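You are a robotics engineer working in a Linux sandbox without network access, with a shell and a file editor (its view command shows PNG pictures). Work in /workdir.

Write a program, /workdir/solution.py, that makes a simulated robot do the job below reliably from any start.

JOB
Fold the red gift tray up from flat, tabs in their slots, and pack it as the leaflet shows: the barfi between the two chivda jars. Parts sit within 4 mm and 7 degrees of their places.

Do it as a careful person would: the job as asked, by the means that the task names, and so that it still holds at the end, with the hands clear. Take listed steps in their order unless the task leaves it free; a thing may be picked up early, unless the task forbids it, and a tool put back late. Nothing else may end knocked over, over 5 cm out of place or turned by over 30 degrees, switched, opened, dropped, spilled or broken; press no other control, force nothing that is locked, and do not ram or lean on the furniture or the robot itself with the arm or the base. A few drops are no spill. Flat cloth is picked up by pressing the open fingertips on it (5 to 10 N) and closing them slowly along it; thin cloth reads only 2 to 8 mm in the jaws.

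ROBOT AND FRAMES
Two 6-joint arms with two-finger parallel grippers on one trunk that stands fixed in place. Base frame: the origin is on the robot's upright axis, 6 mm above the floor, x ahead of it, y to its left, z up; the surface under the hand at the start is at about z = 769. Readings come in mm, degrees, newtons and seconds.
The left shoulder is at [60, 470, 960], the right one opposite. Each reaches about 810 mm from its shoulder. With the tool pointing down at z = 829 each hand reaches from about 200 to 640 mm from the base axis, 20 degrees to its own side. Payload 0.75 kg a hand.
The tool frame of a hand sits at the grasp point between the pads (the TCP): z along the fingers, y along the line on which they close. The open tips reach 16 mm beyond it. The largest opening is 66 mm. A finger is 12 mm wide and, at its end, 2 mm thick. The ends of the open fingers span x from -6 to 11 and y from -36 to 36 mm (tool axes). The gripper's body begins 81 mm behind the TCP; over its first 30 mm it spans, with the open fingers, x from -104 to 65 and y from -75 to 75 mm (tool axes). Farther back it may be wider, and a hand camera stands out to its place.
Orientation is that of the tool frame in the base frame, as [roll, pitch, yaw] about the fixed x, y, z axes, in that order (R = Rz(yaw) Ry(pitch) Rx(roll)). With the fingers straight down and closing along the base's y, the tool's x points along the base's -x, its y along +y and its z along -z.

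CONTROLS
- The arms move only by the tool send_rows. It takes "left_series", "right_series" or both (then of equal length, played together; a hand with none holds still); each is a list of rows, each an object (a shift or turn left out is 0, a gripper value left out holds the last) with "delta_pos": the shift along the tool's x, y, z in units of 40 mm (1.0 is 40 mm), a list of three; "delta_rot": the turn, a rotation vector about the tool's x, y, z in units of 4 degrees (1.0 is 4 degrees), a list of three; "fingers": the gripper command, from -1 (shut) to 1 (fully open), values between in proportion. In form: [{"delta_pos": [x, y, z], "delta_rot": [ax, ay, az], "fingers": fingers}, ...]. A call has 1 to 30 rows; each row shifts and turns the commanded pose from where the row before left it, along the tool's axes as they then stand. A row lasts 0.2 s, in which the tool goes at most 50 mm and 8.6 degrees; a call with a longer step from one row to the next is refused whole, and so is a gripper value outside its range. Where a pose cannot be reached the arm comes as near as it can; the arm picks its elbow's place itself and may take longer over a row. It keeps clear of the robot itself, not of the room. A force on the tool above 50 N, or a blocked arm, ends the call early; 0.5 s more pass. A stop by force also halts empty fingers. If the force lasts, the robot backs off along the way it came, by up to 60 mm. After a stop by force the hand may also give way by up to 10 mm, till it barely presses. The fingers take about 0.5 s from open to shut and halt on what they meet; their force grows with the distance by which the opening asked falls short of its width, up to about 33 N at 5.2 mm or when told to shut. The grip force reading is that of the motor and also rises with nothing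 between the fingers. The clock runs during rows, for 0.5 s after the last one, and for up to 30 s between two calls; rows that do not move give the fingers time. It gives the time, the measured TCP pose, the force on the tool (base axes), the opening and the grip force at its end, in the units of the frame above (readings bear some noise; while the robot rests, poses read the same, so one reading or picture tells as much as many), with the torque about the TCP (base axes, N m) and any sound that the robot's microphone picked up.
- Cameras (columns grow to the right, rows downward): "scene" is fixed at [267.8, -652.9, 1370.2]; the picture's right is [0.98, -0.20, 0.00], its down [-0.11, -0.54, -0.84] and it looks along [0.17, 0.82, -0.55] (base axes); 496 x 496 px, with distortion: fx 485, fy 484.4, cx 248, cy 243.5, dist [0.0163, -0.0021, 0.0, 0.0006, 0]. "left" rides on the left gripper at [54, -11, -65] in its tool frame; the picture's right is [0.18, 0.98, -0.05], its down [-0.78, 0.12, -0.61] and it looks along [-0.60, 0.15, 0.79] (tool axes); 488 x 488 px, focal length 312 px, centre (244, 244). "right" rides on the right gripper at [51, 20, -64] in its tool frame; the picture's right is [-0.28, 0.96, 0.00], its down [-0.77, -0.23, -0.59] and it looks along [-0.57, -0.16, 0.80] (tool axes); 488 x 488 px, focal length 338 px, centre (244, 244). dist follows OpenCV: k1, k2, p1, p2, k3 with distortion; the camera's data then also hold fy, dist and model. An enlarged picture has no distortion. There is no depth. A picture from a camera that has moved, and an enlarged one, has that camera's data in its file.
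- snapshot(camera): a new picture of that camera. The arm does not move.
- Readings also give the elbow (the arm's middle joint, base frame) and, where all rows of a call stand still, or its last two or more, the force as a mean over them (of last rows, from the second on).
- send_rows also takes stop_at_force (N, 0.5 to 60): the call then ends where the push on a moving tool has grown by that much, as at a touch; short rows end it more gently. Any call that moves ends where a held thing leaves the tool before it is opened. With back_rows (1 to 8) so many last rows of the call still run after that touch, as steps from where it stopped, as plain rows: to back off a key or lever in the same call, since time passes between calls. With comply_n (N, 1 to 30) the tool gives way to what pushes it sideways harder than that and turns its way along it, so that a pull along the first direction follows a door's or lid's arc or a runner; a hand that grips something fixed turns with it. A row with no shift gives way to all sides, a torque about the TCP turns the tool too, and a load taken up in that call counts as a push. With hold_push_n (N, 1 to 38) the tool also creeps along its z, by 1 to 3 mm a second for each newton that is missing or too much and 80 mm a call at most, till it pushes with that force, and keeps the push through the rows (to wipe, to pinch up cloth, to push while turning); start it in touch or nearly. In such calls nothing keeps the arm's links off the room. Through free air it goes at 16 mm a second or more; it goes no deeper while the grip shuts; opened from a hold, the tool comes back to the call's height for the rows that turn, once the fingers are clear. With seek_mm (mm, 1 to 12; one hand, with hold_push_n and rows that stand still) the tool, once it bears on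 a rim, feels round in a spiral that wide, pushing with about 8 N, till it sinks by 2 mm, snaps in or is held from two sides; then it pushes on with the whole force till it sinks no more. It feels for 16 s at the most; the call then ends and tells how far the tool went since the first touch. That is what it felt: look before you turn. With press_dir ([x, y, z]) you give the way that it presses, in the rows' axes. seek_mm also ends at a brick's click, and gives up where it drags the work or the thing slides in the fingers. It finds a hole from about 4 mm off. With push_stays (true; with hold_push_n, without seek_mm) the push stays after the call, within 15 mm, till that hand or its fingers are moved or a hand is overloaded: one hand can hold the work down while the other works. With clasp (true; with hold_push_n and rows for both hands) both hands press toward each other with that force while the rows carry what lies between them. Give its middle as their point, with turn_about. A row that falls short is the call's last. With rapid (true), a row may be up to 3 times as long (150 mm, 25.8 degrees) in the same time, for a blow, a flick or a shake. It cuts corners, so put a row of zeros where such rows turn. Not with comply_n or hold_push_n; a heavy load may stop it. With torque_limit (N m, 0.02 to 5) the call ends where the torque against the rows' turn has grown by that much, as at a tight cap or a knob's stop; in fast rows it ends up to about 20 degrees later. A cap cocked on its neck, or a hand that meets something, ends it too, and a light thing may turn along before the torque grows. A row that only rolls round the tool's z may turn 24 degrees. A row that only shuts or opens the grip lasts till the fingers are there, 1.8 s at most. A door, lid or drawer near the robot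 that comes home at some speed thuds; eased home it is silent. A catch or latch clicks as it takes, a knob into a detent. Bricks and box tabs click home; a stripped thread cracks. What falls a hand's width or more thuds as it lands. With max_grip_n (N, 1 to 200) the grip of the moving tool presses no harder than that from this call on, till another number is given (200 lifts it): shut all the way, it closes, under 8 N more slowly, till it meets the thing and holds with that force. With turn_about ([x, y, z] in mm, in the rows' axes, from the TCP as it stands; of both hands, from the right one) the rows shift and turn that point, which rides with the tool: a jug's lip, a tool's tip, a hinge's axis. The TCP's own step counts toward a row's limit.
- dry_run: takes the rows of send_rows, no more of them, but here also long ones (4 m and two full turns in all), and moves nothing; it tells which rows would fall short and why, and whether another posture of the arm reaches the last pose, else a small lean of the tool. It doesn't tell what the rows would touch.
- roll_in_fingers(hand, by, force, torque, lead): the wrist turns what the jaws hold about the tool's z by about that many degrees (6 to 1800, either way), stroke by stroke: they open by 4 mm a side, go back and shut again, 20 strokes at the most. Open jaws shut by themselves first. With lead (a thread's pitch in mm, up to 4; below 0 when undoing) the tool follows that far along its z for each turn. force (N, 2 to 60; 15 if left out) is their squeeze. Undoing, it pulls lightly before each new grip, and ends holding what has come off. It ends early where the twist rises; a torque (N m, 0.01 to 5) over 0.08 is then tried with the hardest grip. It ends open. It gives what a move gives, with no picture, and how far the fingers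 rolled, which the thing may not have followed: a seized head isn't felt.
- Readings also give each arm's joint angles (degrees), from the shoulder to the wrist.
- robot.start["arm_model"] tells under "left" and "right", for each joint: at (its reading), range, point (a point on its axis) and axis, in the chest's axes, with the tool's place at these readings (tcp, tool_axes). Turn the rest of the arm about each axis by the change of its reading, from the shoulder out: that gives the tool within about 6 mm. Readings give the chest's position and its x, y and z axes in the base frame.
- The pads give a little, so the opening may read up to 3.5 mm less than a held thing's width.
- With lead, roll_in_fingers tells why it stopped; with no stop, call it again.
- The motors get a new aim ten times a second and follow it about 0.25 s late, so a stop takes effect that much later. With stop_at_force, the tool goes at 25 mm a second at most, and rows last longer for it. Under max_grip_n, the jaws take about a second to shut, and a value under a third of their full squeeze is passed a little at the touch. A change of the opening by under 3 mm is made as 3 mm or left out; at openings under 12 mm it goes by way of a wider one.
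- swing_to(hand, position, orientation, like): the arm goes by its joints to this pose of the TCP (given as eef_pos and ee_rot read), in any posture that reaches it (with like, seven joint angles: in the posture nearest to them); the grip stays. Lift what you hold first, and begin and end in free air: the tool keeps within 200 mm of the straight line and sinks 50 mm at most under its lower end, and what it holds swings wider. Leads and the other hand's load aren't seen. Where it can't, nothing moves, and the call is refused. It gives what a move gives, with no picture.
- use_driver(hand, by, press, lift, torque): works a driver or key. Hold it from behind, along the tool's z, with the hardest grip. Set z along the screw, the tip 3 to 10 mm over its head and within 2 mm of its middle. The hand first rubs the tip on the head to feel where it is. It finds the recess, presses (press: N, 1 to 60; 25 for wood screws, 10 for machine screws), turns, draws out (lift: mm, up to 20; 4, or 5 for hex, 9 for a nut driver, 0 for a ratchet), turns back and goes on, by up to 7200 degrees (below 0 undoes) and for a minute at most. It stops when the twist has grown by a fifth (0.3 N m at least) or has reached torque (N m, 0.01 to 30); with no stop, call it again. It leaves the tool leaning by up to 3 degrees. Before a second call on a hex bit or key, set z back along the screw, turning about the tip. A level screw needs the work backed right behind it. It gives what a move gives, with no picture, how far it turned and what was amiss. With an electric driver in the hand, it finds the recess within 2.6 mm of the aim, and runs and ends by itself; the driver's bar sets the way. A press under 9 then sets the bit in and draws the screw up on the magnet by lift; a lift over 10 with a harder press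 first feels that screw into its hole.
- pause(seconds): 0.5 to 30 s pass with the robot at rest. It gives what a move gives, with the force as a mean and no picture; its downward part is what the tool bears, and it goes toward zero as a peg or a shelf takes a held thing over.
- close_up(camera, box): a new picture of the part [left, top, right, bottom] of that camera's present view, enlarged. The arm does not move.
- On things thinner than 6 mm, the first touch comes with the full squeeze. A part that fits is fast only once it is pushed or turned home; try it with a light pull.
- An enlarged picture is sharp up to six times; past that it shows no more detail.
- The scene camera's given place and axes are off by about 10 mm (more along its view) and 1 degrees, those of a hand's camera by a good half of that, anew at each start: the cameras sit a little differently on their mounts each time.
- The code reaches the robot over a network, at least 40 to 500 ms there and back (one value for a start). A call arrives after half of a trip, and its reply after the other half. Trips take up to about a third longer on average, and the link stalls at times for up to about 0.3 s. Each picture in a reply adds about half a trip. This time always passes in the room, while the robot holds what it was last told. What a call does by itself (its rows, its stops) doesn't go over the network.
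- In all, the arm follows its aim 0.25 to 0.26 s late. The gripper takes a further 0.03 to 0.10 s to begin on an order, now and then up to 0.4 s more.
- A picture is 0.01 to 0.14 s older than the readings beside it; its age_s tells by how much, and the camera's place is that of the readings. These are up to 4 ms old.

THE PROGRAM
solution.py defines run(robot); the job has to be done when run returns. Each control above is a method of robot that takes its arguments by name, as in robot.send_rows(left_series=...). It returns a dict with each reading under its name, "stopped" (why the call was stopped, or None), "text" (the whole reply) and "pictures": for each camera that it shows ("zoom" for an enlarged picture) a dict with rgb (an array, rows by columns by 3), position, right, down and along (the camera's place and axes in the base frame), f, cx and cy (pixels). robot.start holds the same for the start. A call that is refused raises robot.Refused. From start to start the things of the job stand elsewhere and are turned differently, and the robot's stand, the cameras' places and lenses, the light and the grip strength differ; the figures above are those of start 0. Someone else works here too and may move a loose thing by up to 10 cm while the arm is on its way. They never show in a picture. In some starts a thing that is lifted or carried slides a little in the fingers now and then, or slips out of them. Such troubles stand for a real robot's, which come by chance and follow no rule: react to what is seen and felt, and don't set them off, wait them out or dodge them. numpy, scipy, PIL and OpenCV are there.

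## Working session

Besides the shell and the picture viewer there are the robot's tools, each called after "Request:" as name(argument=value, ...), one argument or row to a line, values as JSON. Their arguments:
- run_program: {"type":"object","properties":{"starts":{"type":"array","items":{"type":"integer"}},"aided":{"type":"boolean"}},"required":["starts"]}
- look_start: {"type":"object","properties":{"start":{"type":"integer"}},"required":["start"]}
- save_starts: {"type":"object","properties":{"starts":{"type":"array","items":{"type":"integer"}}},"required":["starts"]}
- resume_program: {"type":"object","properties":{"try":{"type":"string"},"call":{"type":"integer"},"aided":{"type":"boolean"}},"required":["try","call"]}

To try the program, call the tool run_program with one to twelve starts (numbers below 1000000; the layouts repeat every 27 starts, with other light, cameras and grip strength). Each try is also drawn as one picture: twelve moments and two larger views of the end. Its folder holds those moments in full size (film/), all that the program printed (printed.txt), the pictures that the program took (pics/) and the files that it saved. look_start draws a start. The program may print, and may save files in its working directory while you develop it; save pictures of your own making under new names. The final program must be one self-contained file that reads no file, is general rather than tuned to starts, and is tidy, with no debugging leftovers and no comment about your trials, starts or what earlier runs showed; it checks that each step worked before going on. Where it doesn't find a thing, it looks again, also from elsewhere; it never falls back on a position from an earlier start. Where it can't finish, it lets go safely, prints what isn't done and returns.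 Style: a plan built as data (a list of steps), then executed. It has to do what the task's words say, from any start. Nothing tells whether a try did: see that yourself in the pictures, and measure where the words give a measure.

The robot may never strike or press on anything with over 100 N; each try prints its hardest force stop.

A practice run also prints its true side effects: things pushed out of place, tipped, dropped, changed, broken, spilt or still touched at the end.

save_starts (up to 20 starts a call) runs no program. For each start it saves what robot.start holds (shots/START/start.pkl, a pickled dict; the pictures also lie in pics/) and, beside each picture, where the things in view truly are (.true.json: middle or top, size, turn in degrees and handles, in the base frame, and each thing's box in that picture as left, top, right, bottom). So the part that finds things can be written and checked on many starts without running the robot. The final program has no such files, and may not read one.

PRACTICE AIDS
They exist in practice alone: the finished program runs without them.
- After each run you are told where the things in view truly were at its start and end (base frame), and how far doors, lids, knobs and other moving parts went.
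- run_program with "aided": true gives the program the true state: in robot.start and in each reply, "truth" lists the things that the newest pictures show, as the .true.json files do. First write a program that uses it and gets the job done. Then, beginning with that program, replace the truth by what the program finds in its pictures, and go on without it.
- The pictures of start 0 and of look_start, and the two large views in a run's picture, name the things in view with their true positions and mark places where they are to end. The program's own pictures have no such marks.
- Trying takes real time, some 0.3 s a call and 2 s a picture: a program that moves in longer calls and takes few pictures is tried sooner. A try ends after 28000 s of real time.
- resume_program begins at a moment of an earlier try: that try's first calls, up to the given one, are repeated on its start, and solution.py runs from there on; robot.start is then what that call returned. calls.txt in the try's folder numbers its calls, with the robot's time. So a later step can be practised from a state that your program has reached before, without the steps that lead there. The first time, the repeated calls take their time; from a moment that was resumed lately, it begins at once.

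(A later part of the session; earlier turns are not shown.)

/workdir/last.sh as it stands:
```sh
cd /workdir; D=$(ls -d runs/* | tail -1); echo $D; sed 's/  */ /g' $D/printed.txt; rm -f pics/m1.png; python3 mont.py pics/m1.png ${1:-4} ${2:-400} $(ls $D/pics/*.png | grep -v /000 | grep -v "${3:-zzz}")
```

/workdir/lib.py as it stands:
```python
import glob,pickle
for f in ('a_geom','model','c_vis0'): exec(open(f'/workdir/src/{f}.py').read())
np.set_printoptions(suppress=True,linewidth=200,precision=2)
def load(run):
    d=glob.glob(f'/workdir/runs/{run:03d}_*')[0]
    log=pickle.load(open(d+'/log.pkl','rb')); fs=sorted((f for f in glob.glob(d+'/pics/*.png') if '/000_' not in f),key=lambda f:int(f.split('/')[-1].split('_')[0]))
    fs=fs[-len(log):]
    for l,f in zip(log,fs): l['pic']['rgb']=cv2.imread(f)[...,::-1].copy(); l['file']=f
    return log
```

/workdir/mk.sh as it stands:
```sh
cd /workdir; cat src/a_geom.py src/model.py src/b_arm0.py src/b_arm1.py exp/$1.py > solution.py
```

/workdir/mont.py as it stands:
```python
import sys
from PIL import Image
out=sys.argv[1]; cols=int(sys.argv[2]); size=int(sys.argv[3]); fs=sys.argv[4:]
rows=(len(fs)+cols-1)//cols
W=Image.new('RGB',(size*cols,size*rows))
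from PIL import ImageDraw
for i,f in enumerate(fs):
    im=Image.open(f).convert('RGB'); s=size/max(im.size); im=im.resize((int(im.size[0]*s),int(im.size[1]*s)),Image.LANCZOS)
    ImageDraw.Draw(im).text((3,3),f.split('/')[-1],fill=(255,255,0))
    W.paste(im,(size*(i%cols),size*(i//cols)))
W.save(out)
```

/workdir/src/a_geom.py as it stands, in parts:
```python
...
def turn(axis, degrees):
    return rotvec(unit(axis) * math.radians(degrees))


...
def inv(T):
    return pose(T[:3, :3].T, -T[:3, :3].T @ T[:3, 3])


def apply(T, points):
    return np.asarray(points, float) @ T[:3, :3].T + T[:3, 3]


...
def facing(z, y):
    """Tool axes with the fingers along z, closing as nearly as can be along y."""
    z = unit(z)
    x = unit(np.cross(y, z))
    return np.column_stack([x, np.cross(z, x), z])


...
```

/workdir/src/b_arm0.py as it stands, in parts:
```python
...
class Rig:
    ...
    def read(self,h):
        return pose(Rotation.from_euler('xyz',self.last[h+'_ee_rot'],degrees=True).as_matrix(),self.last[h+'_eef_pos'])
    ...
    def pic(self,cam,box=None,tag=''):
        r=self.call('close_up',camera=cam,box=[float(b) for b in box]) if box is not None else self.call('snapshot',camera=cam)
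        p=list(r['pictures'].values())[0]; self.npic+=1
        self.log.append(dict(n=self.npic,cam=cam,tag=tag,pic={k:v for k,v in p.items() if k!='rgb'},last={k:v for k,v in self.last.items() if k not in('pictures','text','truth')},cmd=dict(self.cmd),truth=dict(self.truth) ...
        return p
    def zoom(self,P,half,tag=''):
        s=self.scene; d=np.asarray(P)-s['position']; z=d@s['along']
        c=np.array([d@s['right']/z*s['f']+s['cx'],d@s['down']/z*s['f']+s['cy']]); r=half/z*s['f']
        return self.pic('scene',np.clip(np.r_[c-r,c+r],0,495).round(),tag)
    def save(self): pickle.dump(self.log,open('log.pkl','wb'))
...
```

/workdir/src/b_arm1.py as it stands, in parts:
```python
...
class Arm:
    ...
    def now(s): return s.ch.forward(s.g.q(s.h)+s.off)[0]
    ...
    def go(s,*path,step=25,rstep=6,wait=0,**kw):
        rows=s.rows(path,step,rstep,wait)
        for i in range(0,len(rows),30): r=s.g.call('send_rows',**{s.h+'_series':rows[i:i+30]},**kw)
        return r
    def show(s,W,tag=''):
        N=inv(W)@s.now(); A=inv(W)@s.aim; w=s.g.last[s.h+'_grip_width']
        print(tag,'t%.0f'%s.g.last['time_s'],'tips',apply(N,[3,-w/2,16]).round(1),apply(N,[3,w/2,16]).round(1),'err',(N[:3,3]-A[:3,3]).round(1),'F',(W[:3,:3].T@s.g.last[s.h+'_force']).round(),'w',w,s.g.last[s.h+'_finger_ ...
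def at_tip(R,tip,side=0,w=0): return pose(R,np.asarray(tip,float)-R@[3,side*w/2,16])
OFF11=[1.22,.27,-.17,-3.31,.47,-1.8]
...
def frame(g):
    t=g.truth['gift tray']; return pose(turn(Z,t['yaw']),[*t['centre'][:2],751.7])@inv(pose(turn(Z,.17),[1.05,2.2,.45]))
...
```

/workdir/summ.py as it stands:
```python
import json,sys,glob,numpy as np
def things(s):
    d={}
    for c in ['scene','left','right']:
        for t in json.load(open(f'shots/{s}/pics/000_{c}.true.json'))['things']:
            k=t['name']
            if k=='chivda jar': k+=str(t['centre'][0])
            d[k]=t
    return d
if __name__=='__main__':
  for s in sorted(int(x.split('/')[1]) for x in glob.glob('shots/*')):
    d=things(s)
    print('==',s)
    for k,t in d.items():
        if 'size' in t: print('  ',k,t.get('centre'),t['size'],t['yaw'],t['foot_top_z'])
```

View /workdir/start0/pics/000_scene.png

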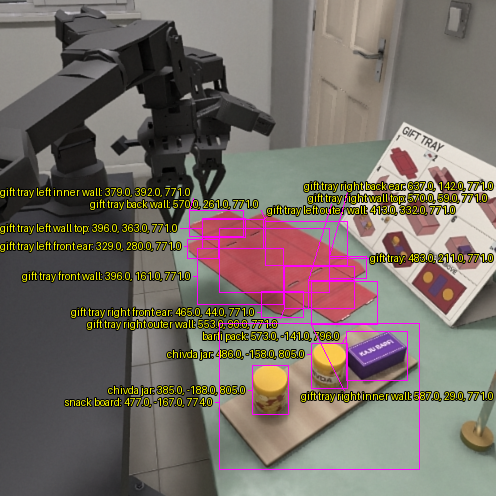

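View /workdir/pics/m1.png

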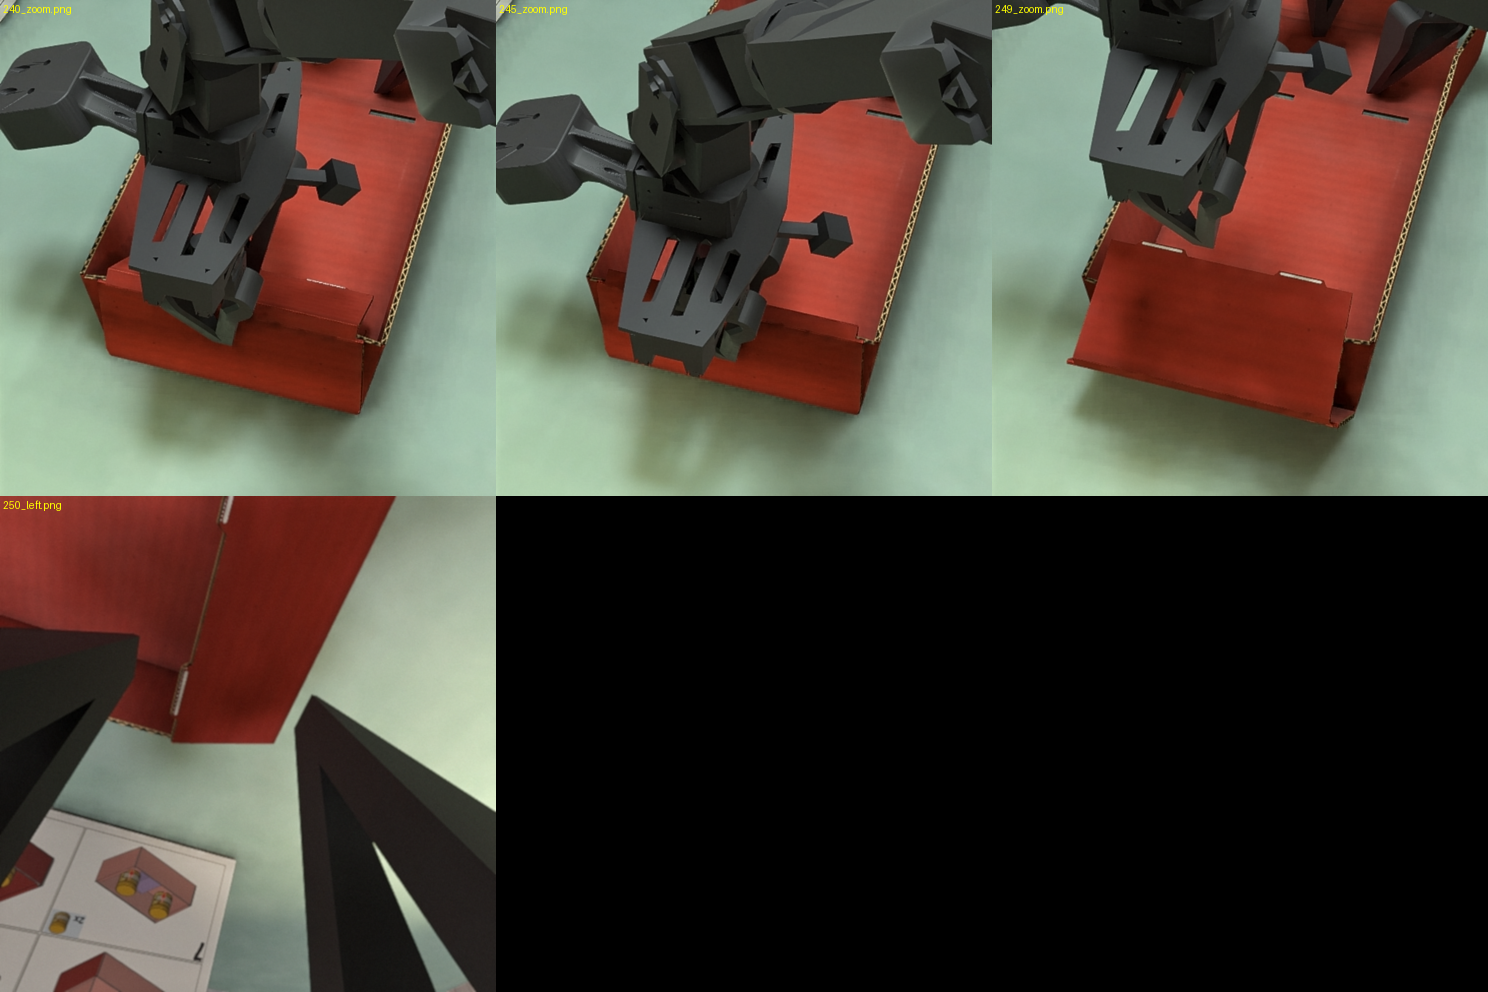

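```bash
cd /workdir && python3 -c "
from lib import *
L=load(23)
for l in L[-5:]: print(l['n'],l['cam'],l['last']['time_s'])
l=L[-3]
print('CMD=',{k:v.round(5).tolist() for k,v in l['cmd'].items()})
open('exp/cmd23.py','w').write('CMD='+repr({k:v.round(6).tolist() for k,v in l['cmd'].items()})+'\n')
for k,v in l['truth'].items():
    if 'left' in k or k=='gift tray': print(k,{a:b for a,b in v.items() if a not in('name','box')})
print(l['last']['right_eef_pos'],l['last']['right_ee_rot'])
"
cat exp/cmd23.py > exp/e18.py; cat >> exp/e18.py <<'E'
def run(robot):
    g=Rig(robot); g.scene=g.pic('scene'); g.cmd={k:np.array(v) for k,v in CMD.items()}
    L=Arm(g,'left',OFF11); W=frame(g); L.width=0
    def P(tip,al=0,w=66,F=(0,0),wc=None):
        return (W@at_tip(turn(Y,al)@facing(-Z,-X),[-tip[0],0,tip[1]],-1,w),w if wc is None else wc,W[:3,:3]@[-F[0],0,F[1]])
    def S(t): g.pic('scene'); L.show(W,t)
    L.go(P((101,25),0,9,(0,0),0),wait=2,max_grip_n=12); S('soft')
    for z,F in ((22,10),(18,20),(14,25),(10,30)):
        L.go(P((101,z),0,9,(0,-F),0),step=1,wait=2); S('slide')
    z=apply(inv(W)@L.now(),[3,-4,16])[2]
    L.go(P((101,z),0,9,(0,-5),0),wait=2,max_grip_n=200); S('hard')
    for al in (5,10,15,20):
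        L.go(P((101,z-al*.15),al,9,(0,-5),0),rstep=2,wait=2); S('tilt')
    g.zoom(apply(W,[-80,0,40]),130)
    g.save(); print(' '*2500)
E
sh mk.sh e18
```

```text
13 scene 399.2
14 scene 409.0
15 scene 409.0
16 scene 412.7
17 left 412.7
CMD= {'left': [[-0.98674, -0.16137, -0.01731, 390.50121], [-0.16059, 0.98621, -0.04003, 220.10362], [0.02354, -0.03672, -0.99905, 784.43887], [0.0, 0.0, 0.0, 1.0]], 'right': [[-0.50094, -0.81099, 0.30225, 394.2], [-0.70751, 0.58487, 0.39669, -20.2], [-0.49849, -0.01513, -0.86676, 777.0], [0.0, 0.0, 0.0, 1.0]]}
gift tray {'centre': [394.0, 111.0, 753.0], 'size': [216.0, 138.0, 3.0], 'yaw': -86.0, 'tilt': 0, 'foot_top_z': [752.0, 755.0]}
left inner wall {'centre': [387.0, 213.0, 789.0], 'handles': [[387.0, 213.0, 766.0]], 'moves': 'turns', 'axis': [1.0, 0.07, 0.0], 'pivot': [387.0, 213.0, 820.0], 'now': 120.9, 'shut_open': [90.0, 0.0]}
left wall top {'centre': [387.0, 216.0, 818.0], 'moves': 'turns', 'axis': [1.0, 0.07, 0.0], 'pivot': [386.0, 219.0, 816.0], 'now': 58.6, 'shut_open': [90.0, 0.0]}
left back ear {'centre': [428.0, 219.0, 787.0], 'handles': [[402.0, 217.0, 786.0]], 'moves': 'turns', 'axis': [0.12, 0.01, 0.99], 'pivot': [459.0, 221.0, 785.0], 'now': 90.0, 'shut_open': [90.0, 0.0]}
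left outer wall {'centre': [386.0, 219.0, 785.0], 'moves': 'turns', 'axis': [1.0, 0.07, 0.0], 'pivot': [386.0, 219.0, 753.0], 'now': 90.4, 'shut_open': [90.0, 0.0]}
left front ear {'centre': [345.0, 213.0, 787.0], 'handles': [[371.0, 215.0, 786.0]], 'moves': 'turns', 'axis': [0.12, 0.01, -0.99], 'pivot': [314.0, 211.0, 785.0], 'now': 90.0, 'shut_open': [90.0, 0.0]}
[393.7, -20.8, 776.8] [-179.0, 29.7, -124.9]
```

Request:
resume_program(
  try="023_start11",
  call=202,
  aided=true,
)

```text
start 11: the program ran to its end; ended at 429 s after 22 calls; force stops 0; side effects: gift right side is still touched; gift left side is still touched; gift left inner is still touched; picture: runs/024_start11/film.png
truly, at the start (base frame, mm): gift tray middle [406.0, 153.0, 753.0], turned -93.0 degrees; barfi pack middle [543.0, -216.0, 777.0], turned -152.0 degrees; chivda jar middle [364.0, -210.0, 787.0], turned 124.0 degrees; chivda jar middle [440.0, -227.0, 787.0], turned -78.0 degrees; snack board middle [441.0, -240.0, 757.0], turned -86.0 degrees; gift tray front wall middle [305.0, 157.0, 753.0], turned to 0.0 degrees (shut 90.0, open 0.0); gift tray right front ear middle [301.0, 21.0, 753.0], turned to 0.0 degrees (shut 90.0, open 0.0); gift tray right outer wall middle [400.0, 13.0, 753.0], turned to 0.0 degrees (shut 90.0, open 0.0); gift tray right inner wall middle [397.0, -56.0, 753.0], turned to 0.0 degrees (shut 90.0, open 0.0); gift tray right wall top middle [398.0, -22.0, 753.0], turned to 0.0 degrees (shut 90.0, open 0.0); gift tray left front ear middle [313.0, 293.0, 753.0], turned to 0.0 degrees (shut 90.0, open 0.0); gift tray back wall middle [506.0, 148.0, 753.0], turned to 0.0 degrees (shut 90.0, open 0.0); gift tray right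 back ear middle [499.0, 12.0, 753.0], turned to 0.0 degrees (shut 90.0, open 0.0); gift tray left outer wall middle [412.0, 292.0, 753.0], turned to 0.0 degrees (shut 90.0, open 0.0); gift tray left wall top middle [414.0, 327.0, 753.0], turned to 0.0 degrees (shut 90.0, open 0.0); gift tray left inner wall middle [415.0, 362.0, 753.0], turned to 0.0 degrees (shut 90.0, open 0.0)
truly, at the end (base frame, mm): gift tray middle [397.0, 110.0, 756.0], turned -87.0 degrees; barfi pack middle [543.0, -216.0, 777.0], turned -152.0 degrees; chivda jar middle [364.0, -210.0, 787.0], turned 124.0 degrees; chivda jar middle [440.0, -227.0, 787.0], turned -78.0 degrees; gift tray left outer wall middle [391.0, 217.0, 790.0], turned to 90.4 degrees (shut 90.0, open 0.0); gift tray left inner wall middle [391.0, 211.0, 791.0], turned to 100.1 degrees (shut 90.0, open 0.0); gift tray right outer wall middle [405.0, -30.0, 753.0], turned to 1.3 degrees (shut 90.0, open 0.0); gift tray left back ear middle [432.0, 216.0, 791.0], turned to 90.0 degrees (shut 90.0, open 0.0); gift tray right wall top middle [406.0, -64.0, 753.0], turned to 0.3 degrees (shut 90.0, open 0.0); gift tray left wall top middle [391.0, 213.0, 822.0], turned to 80.2 degrees (shut 90.0, open 0.0); gift tray left front ear middle [350.0, 212.0, 791.0], turned to 90.0 degrees (shut 90.0, open 0.0); gift tray right inner wall middle [408.0, -99.0, 754.0], turned to -0.0 degrees (shut 90.0, open 0.0); gift tray right back ear middle [476.0, -22.0, 783.0], turned to 0.0 degrees (shut 90.0, open 0.0); gift tray back wall middle [469.0, 113.0, 787.0], turned to 84.3 degrees (shut 90.0, open 0.0); gift tray front wall middle [325.0, 106.0, 787.0], turned to 84.3 degrees (shut 90.0, open 0.0); snack board middle [441.0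, -240.0, 757.0], turned -86.0 degrees
truly, parts that move: gift tray front wall turns from 90 (shut) to 0 (open) degrees: 0 at the start, 0 to 92 on the way, 84.3 at the end; gift tray right front ear turns from 90 (shut) to 0 (open) degrees: 0 at the start, -19.9 to 0 on the way, -10.8 at the end; gift tray right outer wall turns from 90 (shut) to 0 (open) degrees: 0 at the start, 0 to 1.3 on the way, 1.3 at the end; gift tray right inner wall turns from 90 (shut) to 0 (open) degrees: 0 at the start, 0 to 0 on the way, -0 at the end; gift tray right wall top turns from 90 (shut) to 0 (open) degrees: 0 at the start, 0 to 0.3 on the way, 0.3 at the end; gift tray left front ear turns from 90 (shut) to 0 (open) degrees: 0 at the start, 0 to 145.1 on the way, 90 at the end; gift tray back wall turns from 90 (shut) to 0 (open) degrees: 0 at the start, 0 to 92 on the way, 84.3 at the end; gift tray right back ear turns from 90 (shut) to 0 (open) degrees: 0 at the start, 0 to 0 on the way, 0 at the end
```

```bash
cd /workdir && sh last.sh 2 496 scene
```

```text
runs/024_start11
soft t411 tips [-101.9 1.6 25.5] [-110.2 1.6 25.5] err [-0.6 1.5 0.5] F [-4. -2. 3.] w 8.3 14.0 | [394 111 753] y-86 t0 bw=83 fw=83 lbe=90 lfe=90 liw=120 low=90 lwt=59 rfe=-10
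slide t412 tips [-101.5 1.4 24.8] [-109.9 1.3 24.8] err [-0.2 1.3 2.8] F [-3. -4. 15.] w 8.4 14.5 | [394 111 753] y-86 t0 bw=83 fw=83 lbe=90 lfe=90 liw=119 low=90 lwt=59 rfe=-10
slide t415 tips [-101.1 1.7 23. ] [-109.7 1.7 22.9] err [0.1 1.6 5. ] F [-3. -3. 27.] w 8.6 13.8 | [394 111 753] y-86 t0 bw=83 fw=83 lbe=90 lfe=90 liw=118 low=90 lwt=60 rfe=-10
slide t417 tips [-101.4 2.2 16.4] [-110.3 2.2 16.4] err [-0.5 2.1 2.4] F [-2. -2. 26.] w 8.9 13.0 | [394 111 753] y-86 t0 bw=83 fw=83 lbe=89 lfe=89 liw=117 low=90 lwt=61 rfe=-10
slide t419 tips [-101.5 2.2 10.3] [-110.4 2.1 10.2] err [-0.5 2. 0.3] F [ 0. 1. 27.] w 8.9 12.8 | [394 111 753] y-86 t0 bw=83 fw=83 lbe=89 lfe=89 liw=116 low=90 lwt=63 rfe=-10
hard t421 tips [-101.5 1.4 9.5] [-109.7 1.4 9.5] err [-0.2 1.3 -0.7] F [-3. -1. 6.] w 8.2 33.5 | [394 111 753] y-86 t0 bw=83 fw=83 lbe=89 lfe=89 liw=116 low=90 lwt=63 rfe=-10
tilt t423 tips [-101.9 1.6 8.8] [-110.5 1.5 9.6] err [-0.7 1.5 -0.7] F [-7. -4. 5.] w 8.6 32.4 | [394 111 753] y-86 t0 bw=83 fw=83 lbe=90 lfe=90 liw=111 low=90 lwt=68 rfe=-10
tilt t424 tips [-101. 3.8 12.1] [-111.1 3.7 13.7] err [-0.8 3.7 3.4] F [-11. -7. 11.] w 10.3 32.7 | [395 111 755] y-86 t1 bw=83 fw=83 lbe=90 lfe=90 liw=106 low=90 lwt=73 rfe=-10 row=1
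EXTRA {'heard': 'click, click'}
tilt t426 tips [-100.6 5.3 11.6] [-115.1 5.2 15.3] err [-2.7 5.2 4.3] F [-13. -8. 13.] w 14.9 32.9 | [396 111 756] y-87 t1 bw=84 fw=84 lbe=90 lfe=90 liw=100 low=90 lwt=79 rfe=-10 row=1
tilt t428 tips [-100.2 6.4 9.4] [-119.7 6.2 16.2] err [-4.9 6.3 4. ] F [-13. -8. 12.] w 20.6 33.0 | [397 110 756] y-87 t1 bw=84 fw=84 lbe=90 lfe=90 liw=100 low=90 lwt=80 rfe=-10 row=1
 
```

```bash
cd /workdir && cat > mkcmd.py <<'E'
import sys,glob,pickle
d=glob.glob(f'/workdir/runs/{int(sys.argv[1]):03d}_*')[0]
l=pickle.load(open(d+'/log.pkl','rb'))[int(sys.argv[2])]
print('CMD='+repr({k:v.round(6).tolist() for k,v in l['cmd'].items()}))
E
tail -3 runs/024_start11/calls.txt; python3 mkcmd.py 24 -1 > exp/e19.py; cat >> exp/e19.py <<'E'
def run(robot):
    g=Rig(robot); g.scene=g.pic('scene'); g.cmd={k:np.array(v) for k,v in CMD.items()}
    L=Arm(g,'left',OFF11); W=frame(g); L.width=0
    def P(tip,al=0,w=66,F=(0,0),wc=None,v=0):
        return (W@at_tip(turn(Y,al)@facing(-Z,-X),[-tip[0],v,tip[1]],-1,w),w if wc is None else wc,W[:3,:3]@[-F[0],0,F[1]])
    def S(t): g.pic('scene'); L.show(W,t)
    L.go(P((101,12),0,9,(0,0),0),wait=2); S('back')
    L.go(P((85,15),0,40),wait=2); S('open')
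    L.go(P((85,100),0,40),P((102,100),0,0),wait=2); S('up')
    W=frame(g)
    L.go(P((102,70),0,0),step=5); S('over')
    for F in (5,12,20,30):
        L.go(P((102,67),0,0,(0,-F)),wait=2); S('press')
    L.go(P((102,130),0,0)); S('up')
    g.zoom(apply(W,[-80,0,40]),130)
    g.save(); print(' '*2500)
E
sh mk.sh e19
```

```text
222 428.5 s send_rows
223 428.6 s snapshot
224 428.9 s close_up
```

Request:
resume_program(
  try="024_start11",
  call=224,
  aided=true,
)

```text
start 11: the program ran to its end; ended at 446 s after 20 calls; force stops 0; side effects: gift right side is still touched; picture: runs/025_start11/film.png
truly, at the start (base frame, mm): gift tray middle [406.0, 153.0, 753.0], turned -93.0 degrees; barfi pack middle [543.0, -216.0, 777.0], turned -152.0 degrees; chivda jar middle [364.0, -210.0, 787.0], turned 124.0 degrees; chivda jar middle [440.0, -227.0, 787.0], turned -78.0 degrees; snack board middle [441.0, -240.0, 757.0], turned -86.0 degrees; gift tray front wall middle [305.0, 157.0, 753.0], turned to 0.0 degrees (shut 90.0, open 0.0); gift tray right front ear middle [301.0, 21.0, 753.0], turned to 0.0 degrees (shut 90.0, open 0.0); gift tray right outer wall middle [400.0, 13.0, 753.0], turned to 0.0 degrees (shut 90.0, open 0.0); gift tray right inner wall middle [397.0, -56.0, 753.0], turned to 0.0 degrees (shut 90.0, open 0.0); gift tray right wall top middle [398.0, -22.0, 753.0], turned to 0.0 degrees (shut 90.0, open 0.0); gift tray left front ear middle [313.0, 293.0, 753.0], turned to 0.0 degrees (shut 90.0, open 0.0); gift tray back wall middle [506.0, 148.0, 753.0], turned to 0.0 degrees (shut 90.0, open 0.0); gift tray right back ear middle [499.0, 12.0, 753.0], turned to 0.0 degrees (shut 90.0, open 0.0);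 gift tray left outer wall middle [412.0, 292.0, 753.0], turned to 0.0 degrees (shut 90.0, open 0.0); gift tray left wall top middle [414.0, 327.0, 753.0], turned to 0.0 degrees (shut 90.0, open 0.0); gift tray left inner wall middle [415.0, 362.0, 753.0], turned to 0.0 degrees (shut 90.0, open 0.0)
truly, at the end (base frame, mm): gift tray middle [396.0, 111.0, 753.0], turned -87.0 degrees; barfi pack middle [543.0, -216.0, 777.0], turned -152.0 degrees; chivda jar middle [364.0, -210.0, 787.0], turned 124.0 degrees; chivda jar middle [440.0, -227.0, 787.0], turned -78.0 degrees; gift tray right outer wall middle [404.0, -29.0, 753.0], turned to -0.0 degrees (shut 90.0, open 0.0); gift tray right wall top middle [406.0, -64.0, 753.0], turned to 0.7 degrees (shut 90.0, open 0.0); gift tray right inner wall middle [409.0, -98.0, 754.0], turned to -0.0 degrees (shut 90.0, open 0.0); gift tray right front ear middle [327.0, -29.0, 783.0], turned to -10.8 degrees (shut 90.0, open 0.0); gift tray right back ear middle [477.0, -21.0, 783.0], turned to 0.0 degrees (shut 90.0, open 0.0); gift tray left inner wall middle [389.0, 229.0, 819.0], turned to 70.7 degrees (shut 90.0, open 0.0); gift tray left wall top middle [387.0, 258.0, 806.0], turned to 39.8 degrees (shut 90.0, open 0.0); gift tray left back ear middle [431.0, 222.0, 787.0], turned to 81.6 degrees (shut 90.0, open 0.0); gift tray left front ear middle [349.0, 216.0, 786.0], turned to 83.6 degrees (shut 90.0, open 0.0); gift tray left outer wall middle [388.0, 239.0, 778.0], turned to 50.8 degrees (shut 90.0, open 0.0); gift tray front wall middle [324.0, 106.0, 785.0], turned to 85.4 degrees (shut 90.0, open 0.0); gift tray back wall middle [469.0, 115.0, 785.0], turned to 82.9 degrees (shut 90.0, open 0.0)
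truly, parts that move: gift tray front wall turns from 90 (shut) to 0 (open) degrees: 0 at the start, 0 to 85.4 on the way, 85.4 at the end; gift tray right front ear turns from 90 (shut) to 0 (open) degrees: 0 at the start, -10.8 to 0 on the way, -10.8 at the end; gift tray right outer wall turns from 90 (shut) to 0 (open) degrees: 0 at the start, 0 to 1.3 on the way, -0 at the end; gift tray right inner wall turns from 90 (shut) to 0 (open) degrees: 0 at the start, 0 to 0 on the way, -0 at the end; gift tray right wall top turns from 90 (shut) to 0 (open) degrees: 0 at the start, 0 to 0.7 on the way, 0.7 at the end; gift tray left front ear turns from 90 (shut) to 0 (open) degrees: 0 at the start, 0 to 90 on the way, 83.6 at the end; gift tray back wall turns from 90 (shut) to 0 (open) degrees: 0 at the start, 0 to 84.6 on the way, 82.9 at the end; gift tray right back ear turns from 90 (shut) to 0 (open) degrees: 0 at the start, 0 to 0 on the way, 0 at the end
```

```bash
cd /workdir && sh last.sh 1 496 scene
```

```text
runs/025_start11
back t431 tips [-101.8 1.2 10.7] [-110. 1.2 10.7] err [-0.4 1.1 -1.2] F [ 9. 7. -2.] w 8.2 33.2 | [397 110 755] y-87 t1 bw=84 fw=84 lbe=89 lfe=89 liw=120 low=90 lwt=59 row=1
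open t433 tips [-85.6 1. 14.8] [-125.9 0.8 14.7] err [-0.8 0.8 -0.2] F [ 5. 4. -6.] w 40.3 0.6 | [397 110 756] y-87 t1 bw=84 fw=84 lbe=89 lfe=89 liw=105 low=89 lwt=59 row=1
up t435 tips [-102.5 -0. 98.6] [-102.5 -0. 98.6] err [-0.5 0. -1.4] F [-5. -5. -0.] w 0.0 24.8 | [397 110 753] y-87 t0 bw=82 fw=84 lbe=81 lfe=82 liw=70 low=51 lwt=44 rfe=-10
over t437 tips [-101.9 -0.4 69.7] [-101.9 -0.4 69.7] err [ 0.1 -0.4 -0.2] F [1. 1. 7.] w 0.0 25.1 | [397 110 753] y-87 t0 bw=82 fw=84 lbe=82 lfe=82 liw=71 low=51 lwt=44 rfe=-10
press t439 tips [-99. -0.2 69.3] [-99. -0.2 69.3] err [ 2.8 -0.4 2.3] F [ 1. 1. 13.] w 0.0 24.1 | [397 110 753] y-87 t0 bw=83 fw=84 lbe=86 lfe=83 liw=71 low=53 lwt=44 rfe=-10
press t440 tips [-98.1 -0.4 68.7] [-98.1 -0.4 68.7] err [ 3.7 -0.4 1.7] F [-3. -3. 18.] w 0.0 24.6 | [397 110 753] y-87 t0 bw=83 fw=84 lbe=87 lfe=83 liw=74 low=54 lwt=42 rfe=-10
press t442 tips [-98.5 -0.8 67.6] [-98.5 -0.8 67.6] err [ 3.3 -0.8 0.6] F [ 3. 2. 20.] w 0.0 24.8 | [397 110 753] y-87 t0 bw=84 fw=84 lbe=87 lfe=84 liw=75 low=54 lwt=41 rfe=-10
press t444 tips [-98.2 -0.4 67.1] [-98.2 -0.4 67.1] err [ 3.6 -0.5 0.1] F [ 4. 4. 26.] w 0.0 24.6 | [397 110 753] y-87 t0 bw=84 fw=85 lbe=88 lfe=84 liw=78 low=55 lwt=39 rfe=-10
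up t445 tips [-100.2 -1.3 129.6] [-100.2 -1.3 129.6] err [ 1.8 -1.2 -0.4] F [ 1. 1. -4.] w 0.0 24.6 | [396 111 753] y-87 t0 bw=82 fw=85 lbe=81 lfe=83 liw=70 low=50 lwt=39 rfe=-10
 
```

```bash
cd /workdir && python3 - <<'E'
s=open('exp/e19.py').read()
s=s.replace("L.go(P((101,12),0,9,(0,0),0),wait=2); S('back')","L.go(P((92,8),20,45),wait=2); S('open')")
s=s.replace("for F in (5,12,20,30):","for F in (5,12,20,30,35):")
open('exp/e19.py','w').write(s)
E
sh mk.sh e19
```

```text
(no output)
```

Request:
resume_program(
  try="024_start11",
  call=224,
  aided=true,
)

```text
start 11: the program ran to its end; ended at 447 s after 22 calls; force stops 0; side effects: gift right side is still touched; gift right front ear is still touched; picture: runs/026_start11/film.png
truly, at the start (base frame, mm): gift tray middle [406.0, 153.0, 753.0], turned -93.0 degrees; barfi pack middle [543.0, -216.0, 777.0], turned -152.0 degrees; chivda jar middle [364.0, -210.0, 787.0], turned 124.0 degrees; chivda jar middle [440.0, -227.0, 787.0], turned -78.0 degrees; snack board middle [441.0, -240.0, 757.0], turned -86.0 degrees; gift tray front wall middle [305.0, 157.0, 753.0], turned to 0.0 degrees (shut 90.0, open 0.0); gift tray right front ear middle [301.0, 21.0, 753.0], turned to 0.0 degrees (shut 90.0, open 0.0); gift tray right outer wall middle [400.0, 13.0, 753.0], turned to 0.0 degrees (shut 90.0, open 0.0); gift tray right inner wall middle [397.0, -56.0, 753.0], turned to 0.0 degrees (shut 90.0, open 0.0); gift tray right wall top middle [398.0, -22.0, 753.0], turned to 0.0 degrees (shut 90.0, open 0.0); gift tray left front ear middle [313.0, 293.0, 753.0], turned to 0.0 degrees (shut 90.0, open 0.0); gift tray back wall middle [506.0, 148.0, 753.0], turned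 to 0.0 degrees (shut 90.0, open 0.0); gift tray right back ear middle [499.0, 12.0, 753.0], turned to 0.0 degrees (shut 90.0, open 0.0); gift tray left outer wall middle [412.0, 292.0, 753.0], turned to 0.0 degrees (shut 90.0, open 0.0); gift tray left wall top middle [414.0, 327.0, 753.0], turned to 0.0 degrees (shut 90.0, open 0.0); gift tray left inner wall middle [415.0, 362.0, 753.0], turned to 0.0 degrees (shut 90.0, open 0.0)
truly, at the end (base frame, mm): gift tray middle [394.0, 112.0, 753.0], turned -86.0 degrees; barfi pack middle [543.0, -216.0, 777.0], turned -152.0 degrees; chivda jar middle [364.0, -210.0, 787.0], turned 124.0 degrees; chivda jar middle [440.0, -227.0, 787.0], turned -78.0 degrees; gift tray right outer wall middle [403.0, -28.0, 753.0], turned to -0.0 degrees (shut 90.0, open 0.0); gift tray right wall top middle [406.0, -63.0, 753.0], turned to 0.3 degrees (shut 90.0, open 0.0); gift tray right inner wall middle [408.0, -97.0, 754.0], turned to -0.0 degrees (shut 90.0, open 0.0); gift tray right front ear middle [326.0, -29.0, 783.0], turned to -12.9 degrees (shut 90.0, open 0.0); gift tray right back ear middle [473.0, -19.0, 784.0], turned to 0.0 degrees (shut 90.0, open 0.0); gift tray left wall top middle [386.0, 217.0, 816.0], turned to 93.7 degrees (shut 90.0, open 0.0); gift tray left inner wall middle [387.0, 213.0, 785.0], turned to 85.7 degrees (shut 90.0, open 0.0); gift tray left outer wall middle [386.0, 220.0, 785.0], turned to 89.6 degrees (shut 90.0, open 0.0); gift tray left back ear middle [425.0, 219.0, 785.0], turned to 89.6 degrees (shut 90.0, open 0.0); gift tray left front ear middle [347.0, 214.0, 785.0], turned to 89.6 degrees (shut 90.0, open 0.0); gift tray front wall middle [323.0, 107.0, 785.0], turned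 to 87.2 degrees (shut 90.0, open 0.0); gift tray back wall middle [464.0, 117.0, 785.0], turned to 87.8 degrees (shut 90.0, open 0.0)
truly, parts that move: gift tray front wall turns from 90 (shut) to 0 (open) degrees: 0 at the start, 0 to 87.2 on the way, 87.2 at the end; gift tray right front ear turns from 90 (shut) to 0 (open) degrees: 0 at the start, -12.9 to 0 on the way, -12.9 at the end; gift tray right outer wall turns from 90 (shut) to 0 (open) degrees: 0 at the start, 0 to 1.3 on the way, -0 at the end; gift tray right inner wall turns from 90 (shut) to 0 (open) degrees: 0 at the start, 0 to 0 on the way, -0 at the end; gift tray right wall top turns from 90 (shut) to 0 (open) degrees: 0 at the start, 0 to 0.3 on the way, 0.3 at the end; gift tray left front ear turns from 90 (shut) to 0 (open) degrees: 0 at the start, 0 to 90 on the way, 89.6 at the end; gift tray back wall turns from 90 (shut) to 0 (open) degrees: 0 at the start, 0 to 87.8 on the way, 87.8 at the end; gift tray right back ear turns from 90 (shut) to 0 (open) degrees: 0 at the start, 0 to 0 on the way, 0 at the end
```

```bash
cd /workdir && sh last.sh 1 496 scene
```

```text
runs/026_start11
open t430 tips [-94.9 -1.5 6.9] [-136.7 -1.6 22.3] err [-2.6 -1.6 -1.1] F [ 8. 6. -6.] w 44.6 0.1 | [397 110 753] y-87 t0 bw=87 fw=86 lbe=89 lfe=89 liw=100 low=89 lwt=78
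open t433 tips [-84.5 -0.4 14.8] [-126.1 -0.6 14.7] err [-0.4 -0.6 -0.3] F [ 7. 6. -4.] w 41.6 0.0 | [397 110 753] y-87 t0 bw=87 fw=87 lbe=89 lfe=89 liw=100 low=89 lwt=78
up t435 tips [-101.9 0.1 98.2] [-101.9 0.1 98.2] err [ 0.1 0. -1.8] F [-4. -5. -1.] w 0.0 26.0 | [397 110 753] y-87 t0 bw=87 fw=87 lbe=89 lfe=89 liw=100 low=89 lwt=78 rfe=-12
over t437 tips [-101.9 -1.1 68.6] [-101.9 -1.1 68.6] err [ 0.1 -1.1 -1.4] F [0. 1. 4.] w 0.0 26.3 | [397 110 753] y-87 t0 bw=87 fw=87 lbe=89 lfe=89 liw=100 low=89 lwt=78 rfe=-12
press t439 tips [-101.8 -1.4 65.5] [-101.8 -1.4 65.5] err [ 0.1 -1.4 -1.5] F [-0. 2. 7.] w 0.0 25.5 | [397 110 753] y-87 t0 bw=87 fw=87 lbe=89 lfe=89 liw=100 low=89 lwt=78 rfe=-12
press t440 tips [-101.6 -1.2 65.5] [-101.6 -1.2 65.5] err [ 0.4 -1.2 -1.5] F [ 1. 2. 12.] w 0.0 25.5 | [397 110 753] y-87 t0 bw=87 fw=87 lbe=89 lfe=89 liw=100 low=89 lwt=78 rfe=-12
press t442 tips [-101.3 -0.9 65.5] [-101.3 -0.9 65.5] err [ 0.6 -0.9 -1.5] F [ 1. 3. 18.] w 0.0 25.5 | [397 110 753] y-87 t0 bw=87 fw=87 lbe=89 lfe=89 liw=100 low=90 lwt=80 rfe=-12
press t443 tips [-101.6 -1.2 63.7] [-101.6 -1.2 63.7] err [ 0.3 -1.2 -3.3] F [ 4. 5. 22.] w 0.0 25.4 | [397 110 753] y-87 t0 bw=87 fw=87 lbe=89 lfe=89 liw=88 low=90 lwt=91 rfe=-12
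press t445 tips [-101.5 -1.1 62.9] [-101.5 -1.1 62.9] err [ 0.4 -1.1 -4.1] F [ 2. 5. 29.] w 0.0 25.6 | [397 110 753] y-87 t0 bw=87 fw=87 lbe=89 lfe=89 liw=85 low=89 lwt=94 rfe=-12
up t447 tips [-97.5 -1.7 130.9] [-97.5 -1.7 130.9] err [ 4.5 -1.6 0.9] F [ 0. 1. -5.] w 0.0 25.4 | [394 112 753] y-86 t0 bw=87 fw=87 lbe=89 lfe=89 liw=85 low=89 lwt=93 rfe=-12
 
```

```bash
cd /workdir && cat rect.py geo.py t6.py; python3 t6.py; ls pics
```

```text
import numpy as np, json, cv2
p=json.load(open('runs/002_start8/pics/006_zoom.json')); im=cv2.imread('runs/002_start8/pics/006_zoom.png')
us=np.arange(-270,270,1/3); vs=np.arange(165,-165,-1/3)
U,V=np.meshgrid(us,vs); y=np.radians(-90.4)
P=np.stack([477+U*np.cos(y)-V*np.sin(y),176+U*np.sin(y)+V*np.cos(y),np.full_like(U,802)],-1)-p['position']
a=P@p['right']/(P@p['along']); b=P@p['down']/(P@p['along'])
cv2.imwrite('pics/r.png',cv2.remap(im,(a*p['f']+p['cx']).astype('f4'),(b*p['f']+p['cy']).astype('f4'),cv2.INTER_CUBIC))
import numpy as np, pickle, cv2
from summ import things
from collections import defaultdict
acc=defaultdict(list)
ims=[]
for s in range(27):
    d=things(s)
    c=np.array(d['gift tray']['centre']); y=np.radians(d['gift tray']['yaw'])
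    R=np.array([[np.cos(y),np.sin(y),0],[-np.sin(y),np.cos(y),0],[0,0,1]])
    for k,t in d.items():
        if 'pivot' in t:
            kk=k.replace('left ','').replace('right ','').replace('front ','').replace('back ','')
            acc[kk+' c'].append(np.abs(R@(np.array(t['centre'])-c)))
            acc[kk+' p'].append(np.abs(R@(np.array(t['pivot'])-c)))
            if 'handles' in t: acc[kk+' h'].append(np.abs(R@(np.array(t['handles'][0])-c)))
    z=d['gift tray']['foot_top_z'][0]
    acc['th'].append(np.diff(d['gift tray']['foot_top_z']))
    st=pickle.load(open(f'shots/{s}/start.pkl','rb')); p=st['pictures']['scene']
    xs=np.arange(950,50,-4.); ys=np.arange(800,-600,-4.)
    Y,X=np.meshgrid(ys,xs); P=np.stack([X,Y,np.full_like(X,z)],-1)-p['position']
    a=P@p['right']/(P@p['along']); b=P@p['down']/(P@p['along']); r2=a*a+b*b; k=1+p['dist'][0]*r2+p['dist'][1]*r2*r2
    im=cv2.remap(p['rgb'],(a*k*p['f']+p['cx']).astype('f4'),(b*k*p['fy']+p['cy']).astype('f4'),cv2.INTER_LINEAR)
    for sy,col in((470,(255,255,0)),(-470,(0,255,255))):
        for r in (590,730): cv2.circle(im,(int((800-sy)/4),int((950-60)/4)),r//4,col,1)
    cv2.putText(im,str(s),(5,20),0,0.7,(255,255,255),2)
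    for x in (200,300): cv2.line(im,(0,(950-x)//4),(15,(950-x)//4),(255,255,255))
    ims.append(im)
    from scipy.spatial.transform import Rotation as Ro
    o=[]
    for h in ('left','right'):
        Rt=Ro.from_euler('xyz',st[h+'_ee_rot'],degrees=True).as_matrix(); q=st['pictures'][h]
        o.append((np.round(Rt.T@(q['position']-st[h+'_eef_pos'])).astype(int).tolist(),np.round(Rt.T@q['along'],2).tolist(),int(q['f']),q['rgb'].shape[:2],q.get('dist')))
    if s<12: print(s,np.round(p['position']),p['f'],p['rgb'].shape[:2],p['model'],p['dist'][:2],o)
for k,v in acc.items(): print(k,np.mean(v,0).round(1),np.std(v,0).round(1),len(v))
ims+= [ims[0]*0]*3
cv2.imwrite('pics/top.png',np.vstack([np.hstack(ims[i*5:i*5+5]) for i in range(6)])[...,::-1])
from summ import *
import math
L=np.array([60,470]);R=np.array([60,-470])
for s in range(27):
    d=things(s); t=d['gift tray']; c=np.array(t['centre'][:2]); a=math.radians(t['yaw']); U=np.array([math.cos(a),math.sin(a)]); V=np.array([-U[1],U[0]])
    P=lambda u,v:c+u*U+v*V
    n=lambda p:int(np.linalg.norm(p))
    b=d.get('snack board'); its=[d[k]['centre'][:2] for k in d if k.startswith(('barfi','chivda'))]
    print('%2d'%s,c.astype(int),int(t['yaw']),'z',int(t['foot_top_z'][0]),'| L ctr',n(c-L),'back',n(P(0,132)-L),'rtip',n(P(239,0)-L),'ltip',n(P(-239,0)-L),'| R ctr',n(c-R),'flr',n(P(85,-45)-R),'rtip',n(P(239,0)-R),'| brd',b and (np.array(b['centre'][:2]).astype(int).tolist(),int(b['yaw'])),'R',[n(p-R) for p in its],'L',[n(p-L) for p in its])
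 0 [483 211] -60 z 769 | L ctr 495 back 570 rtip 715 ltip 307 | R ctr 801 flr 723 rtip 720 | brd ([477, -167], -65) R [609, 430, 528] L [797, 733, 758]
 1 [449 283] -101 z 781 | L ctr 431 back 560 rtip 543 ltip 437 | R ctr 847 flr 753 rtip 621 | brd ([446, -80], -87) R [632, 514, 556] L [714, 614, 664]
 2 [487  83] -110 z 808 | L ctr 576 back 700 rtip 702 ltip 534 | R ctr 698 flr 604 rtip 476 | brd ([562, -249], -99) R [633, 463, 538] L [939, 813, 859]
 3 [374 204] -81 z 728 | L ctr 411 back 507 rtip 612 ltip 278 | R ctr 743 flr 647 rtip 561 | brd ([395, -151], -95) R [543, 420, 450] L [763, 663, 717]
 4 [508 225] -105 z 783 | L ctr 510 back 639 rtip 612 ltip 510 | R ctr 826 flr 732 rtip 603 | brd ([481, -121], -94) R [611, 487, 527] L [795, 674, 741]
 5 [470 201] -126 z 739 | L ctr 490 back 622 rtip 535 ltip 555 | R ctr 786 flr 707 rtip 548 | brd ([468, -204], -86) R [565, 394, 475] L [798, 760, 796]
 6 [396 333] -86 z 750 | L ctr 362 back 484 rtip 515 ltip 335 | R ctr 870 flr 774 rtip 665 | brd ([471, -65], -57) R [672, 472, 553] L [662, 674, 667]
 7 [423 322] -89 z 776 | L ctr 392 back 515 rtip 533 ltip 370 | R ctr 871 flr 775 rtip 663 | brd ([518, -19], -98) R [684, 604, 627] L [759, 604, 667]
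 8 [477 176] -90 z 799 | L ctr 510 back 622 rtip 676 ltip 420 | R ctr 768 flr 673 rtip 582 | brd None R [664, 504, 583] L [967, 803, 912]
 9 [536 257] -90 z 790 | L ctr 521 back 644 rtip 656 ltip 476 | R ctr 868 flr 773 rtip 681 | brd ([476, -141], -74) R [623, 464, 543] L [774, 707, 747]
10 [350 280] -85 z 735 | L ctr 346 back 457 rtip 529 ltip 273 | R ctr 804 flr 707 rtip 598 | brd ([385, -134], -92) R [538, 426, 455] L [729, 648, 698]
11 [406 153] -93 z 752 | L ctr 469 back 577 rtip 648 ltip 366 | R ctr 712 flr 616 rtip 508 | brd ([441, -240], -86) R [545, 400, 451] L [838, 744, 793]
12 [523 208] -72 z 792 | L ctr 531 back 628 rtip 726 ltip 390 | R ctr 821 flr 734 rtip 700 | brd ([558, -133], -89) R [701, 534, 601] L [840, 709, 795]
13 [478 247] -103 z 731 | L ctr 473 back 602 rtip 583 ltip 471 | R ctr 829 flr 735 rtip 605 | brd ([397, -136], -92) R [542, 438, 463] L [724, 631, 691]
14 [508 221] -77 z 773 | L ctr 512 back 616 rtip 695 ltip 394 | R ctr 823 flr 732 rtip 679 | brd ([547, -138], -109) R [645, 520, 578] L [877, 720, 805]
15 [485 193] -86 z 755 | L ctr 507 back 617 rtip 678 ltip 410 | R ctr 787 flr 692 rtip 612 | brd ([451, -160], -76) R [621, 423, 513] L [773, 756, 744]
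16 [325 264] -87 z 730 | L ctr 335 back 443 rtip 524 ltip 254 | R ctr 780 flr 684 rtip 567 | brd ([443, -111], -85) R [592, 469, 531] L [752, 654, 686]
17 [482 194] -91 z 752 | L ctr 504 back 619 rtip 663 ltip 427 | R ctr 786 flr 690 rtip 596 | brd ([470, -195], -80) R [583, 402, 489] L [812, 739, 759]
18 [434 182] -93 z 743 | L ctr 472 back 585 rtip 638 ltip 389 | R ctr 751 flr 655 rtip 549 | brd ([365, -170], -76) R [504, 355, 450] L [727, 674, 697]
19 [464 315] -53 z 799 | L ctr 432 back 514 rtip 647 ltip 262 | R ctr 882 flr 807 rtip 808 | brd None R [638, 426, 555] L [763, 694, 731]
20 [437 271] -61 z 775 | L ctr 426 back 510 rtip 639 ltip 261 | R ctr 831 flr 747 rtip 725 | brd ([443, -166], -98) R [557, 421, 475] L [823, 678, 772]
21 [555 262] -92 z 794 | L ctr 536 back 661 rtip 660 ltip 504 | R ctr 883 flr 787 rtip 692 | brd ([529, -108], -92) R [653, 529, 601] L [815, 690, 724]
22 [453  68] -87 z 780 | L ctr 562 back 656 rtip 758 ltip 414 | R ctr 666 flr 572 rtip 504 | brd None R [542, 368, 472] L [947, 867, 914]
23 [421 216] -71 z 731 | L ctr 441 back 529 rtip 650 ltip 284 | R ctr 775 flr 684 rtip 635 | brd ([448, -150], -74) R [601, 434, 506] L [767, 716, 713]
24 [484 192] -89 z 743 | L ctr 507 back 620 rtip 671 ltip 421 | R ctr 786 flr 690 rtip 601 | brd ([448, -141], -98) R [595, 446, 532] L [788, 653, 708]
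25 [400 222] -74 z 718 | L ctr 420 back 512 rtip 626 ltip 274 | R ctr 771 flr 678 rtip 615 | brd ([440, -182], -80) R [547, 411, 486] L [771, 743, 765]
26 [456 303] -71 z 766 | L ctr 429 back 535 rtip 615 ltip 323 | R ctr 868 flr 777 rtip 723 | brd ([470, -97], -105) R [611, 519, 534] L [771, 634, 695]
m0.png
m1.png
r.png
top.png
```

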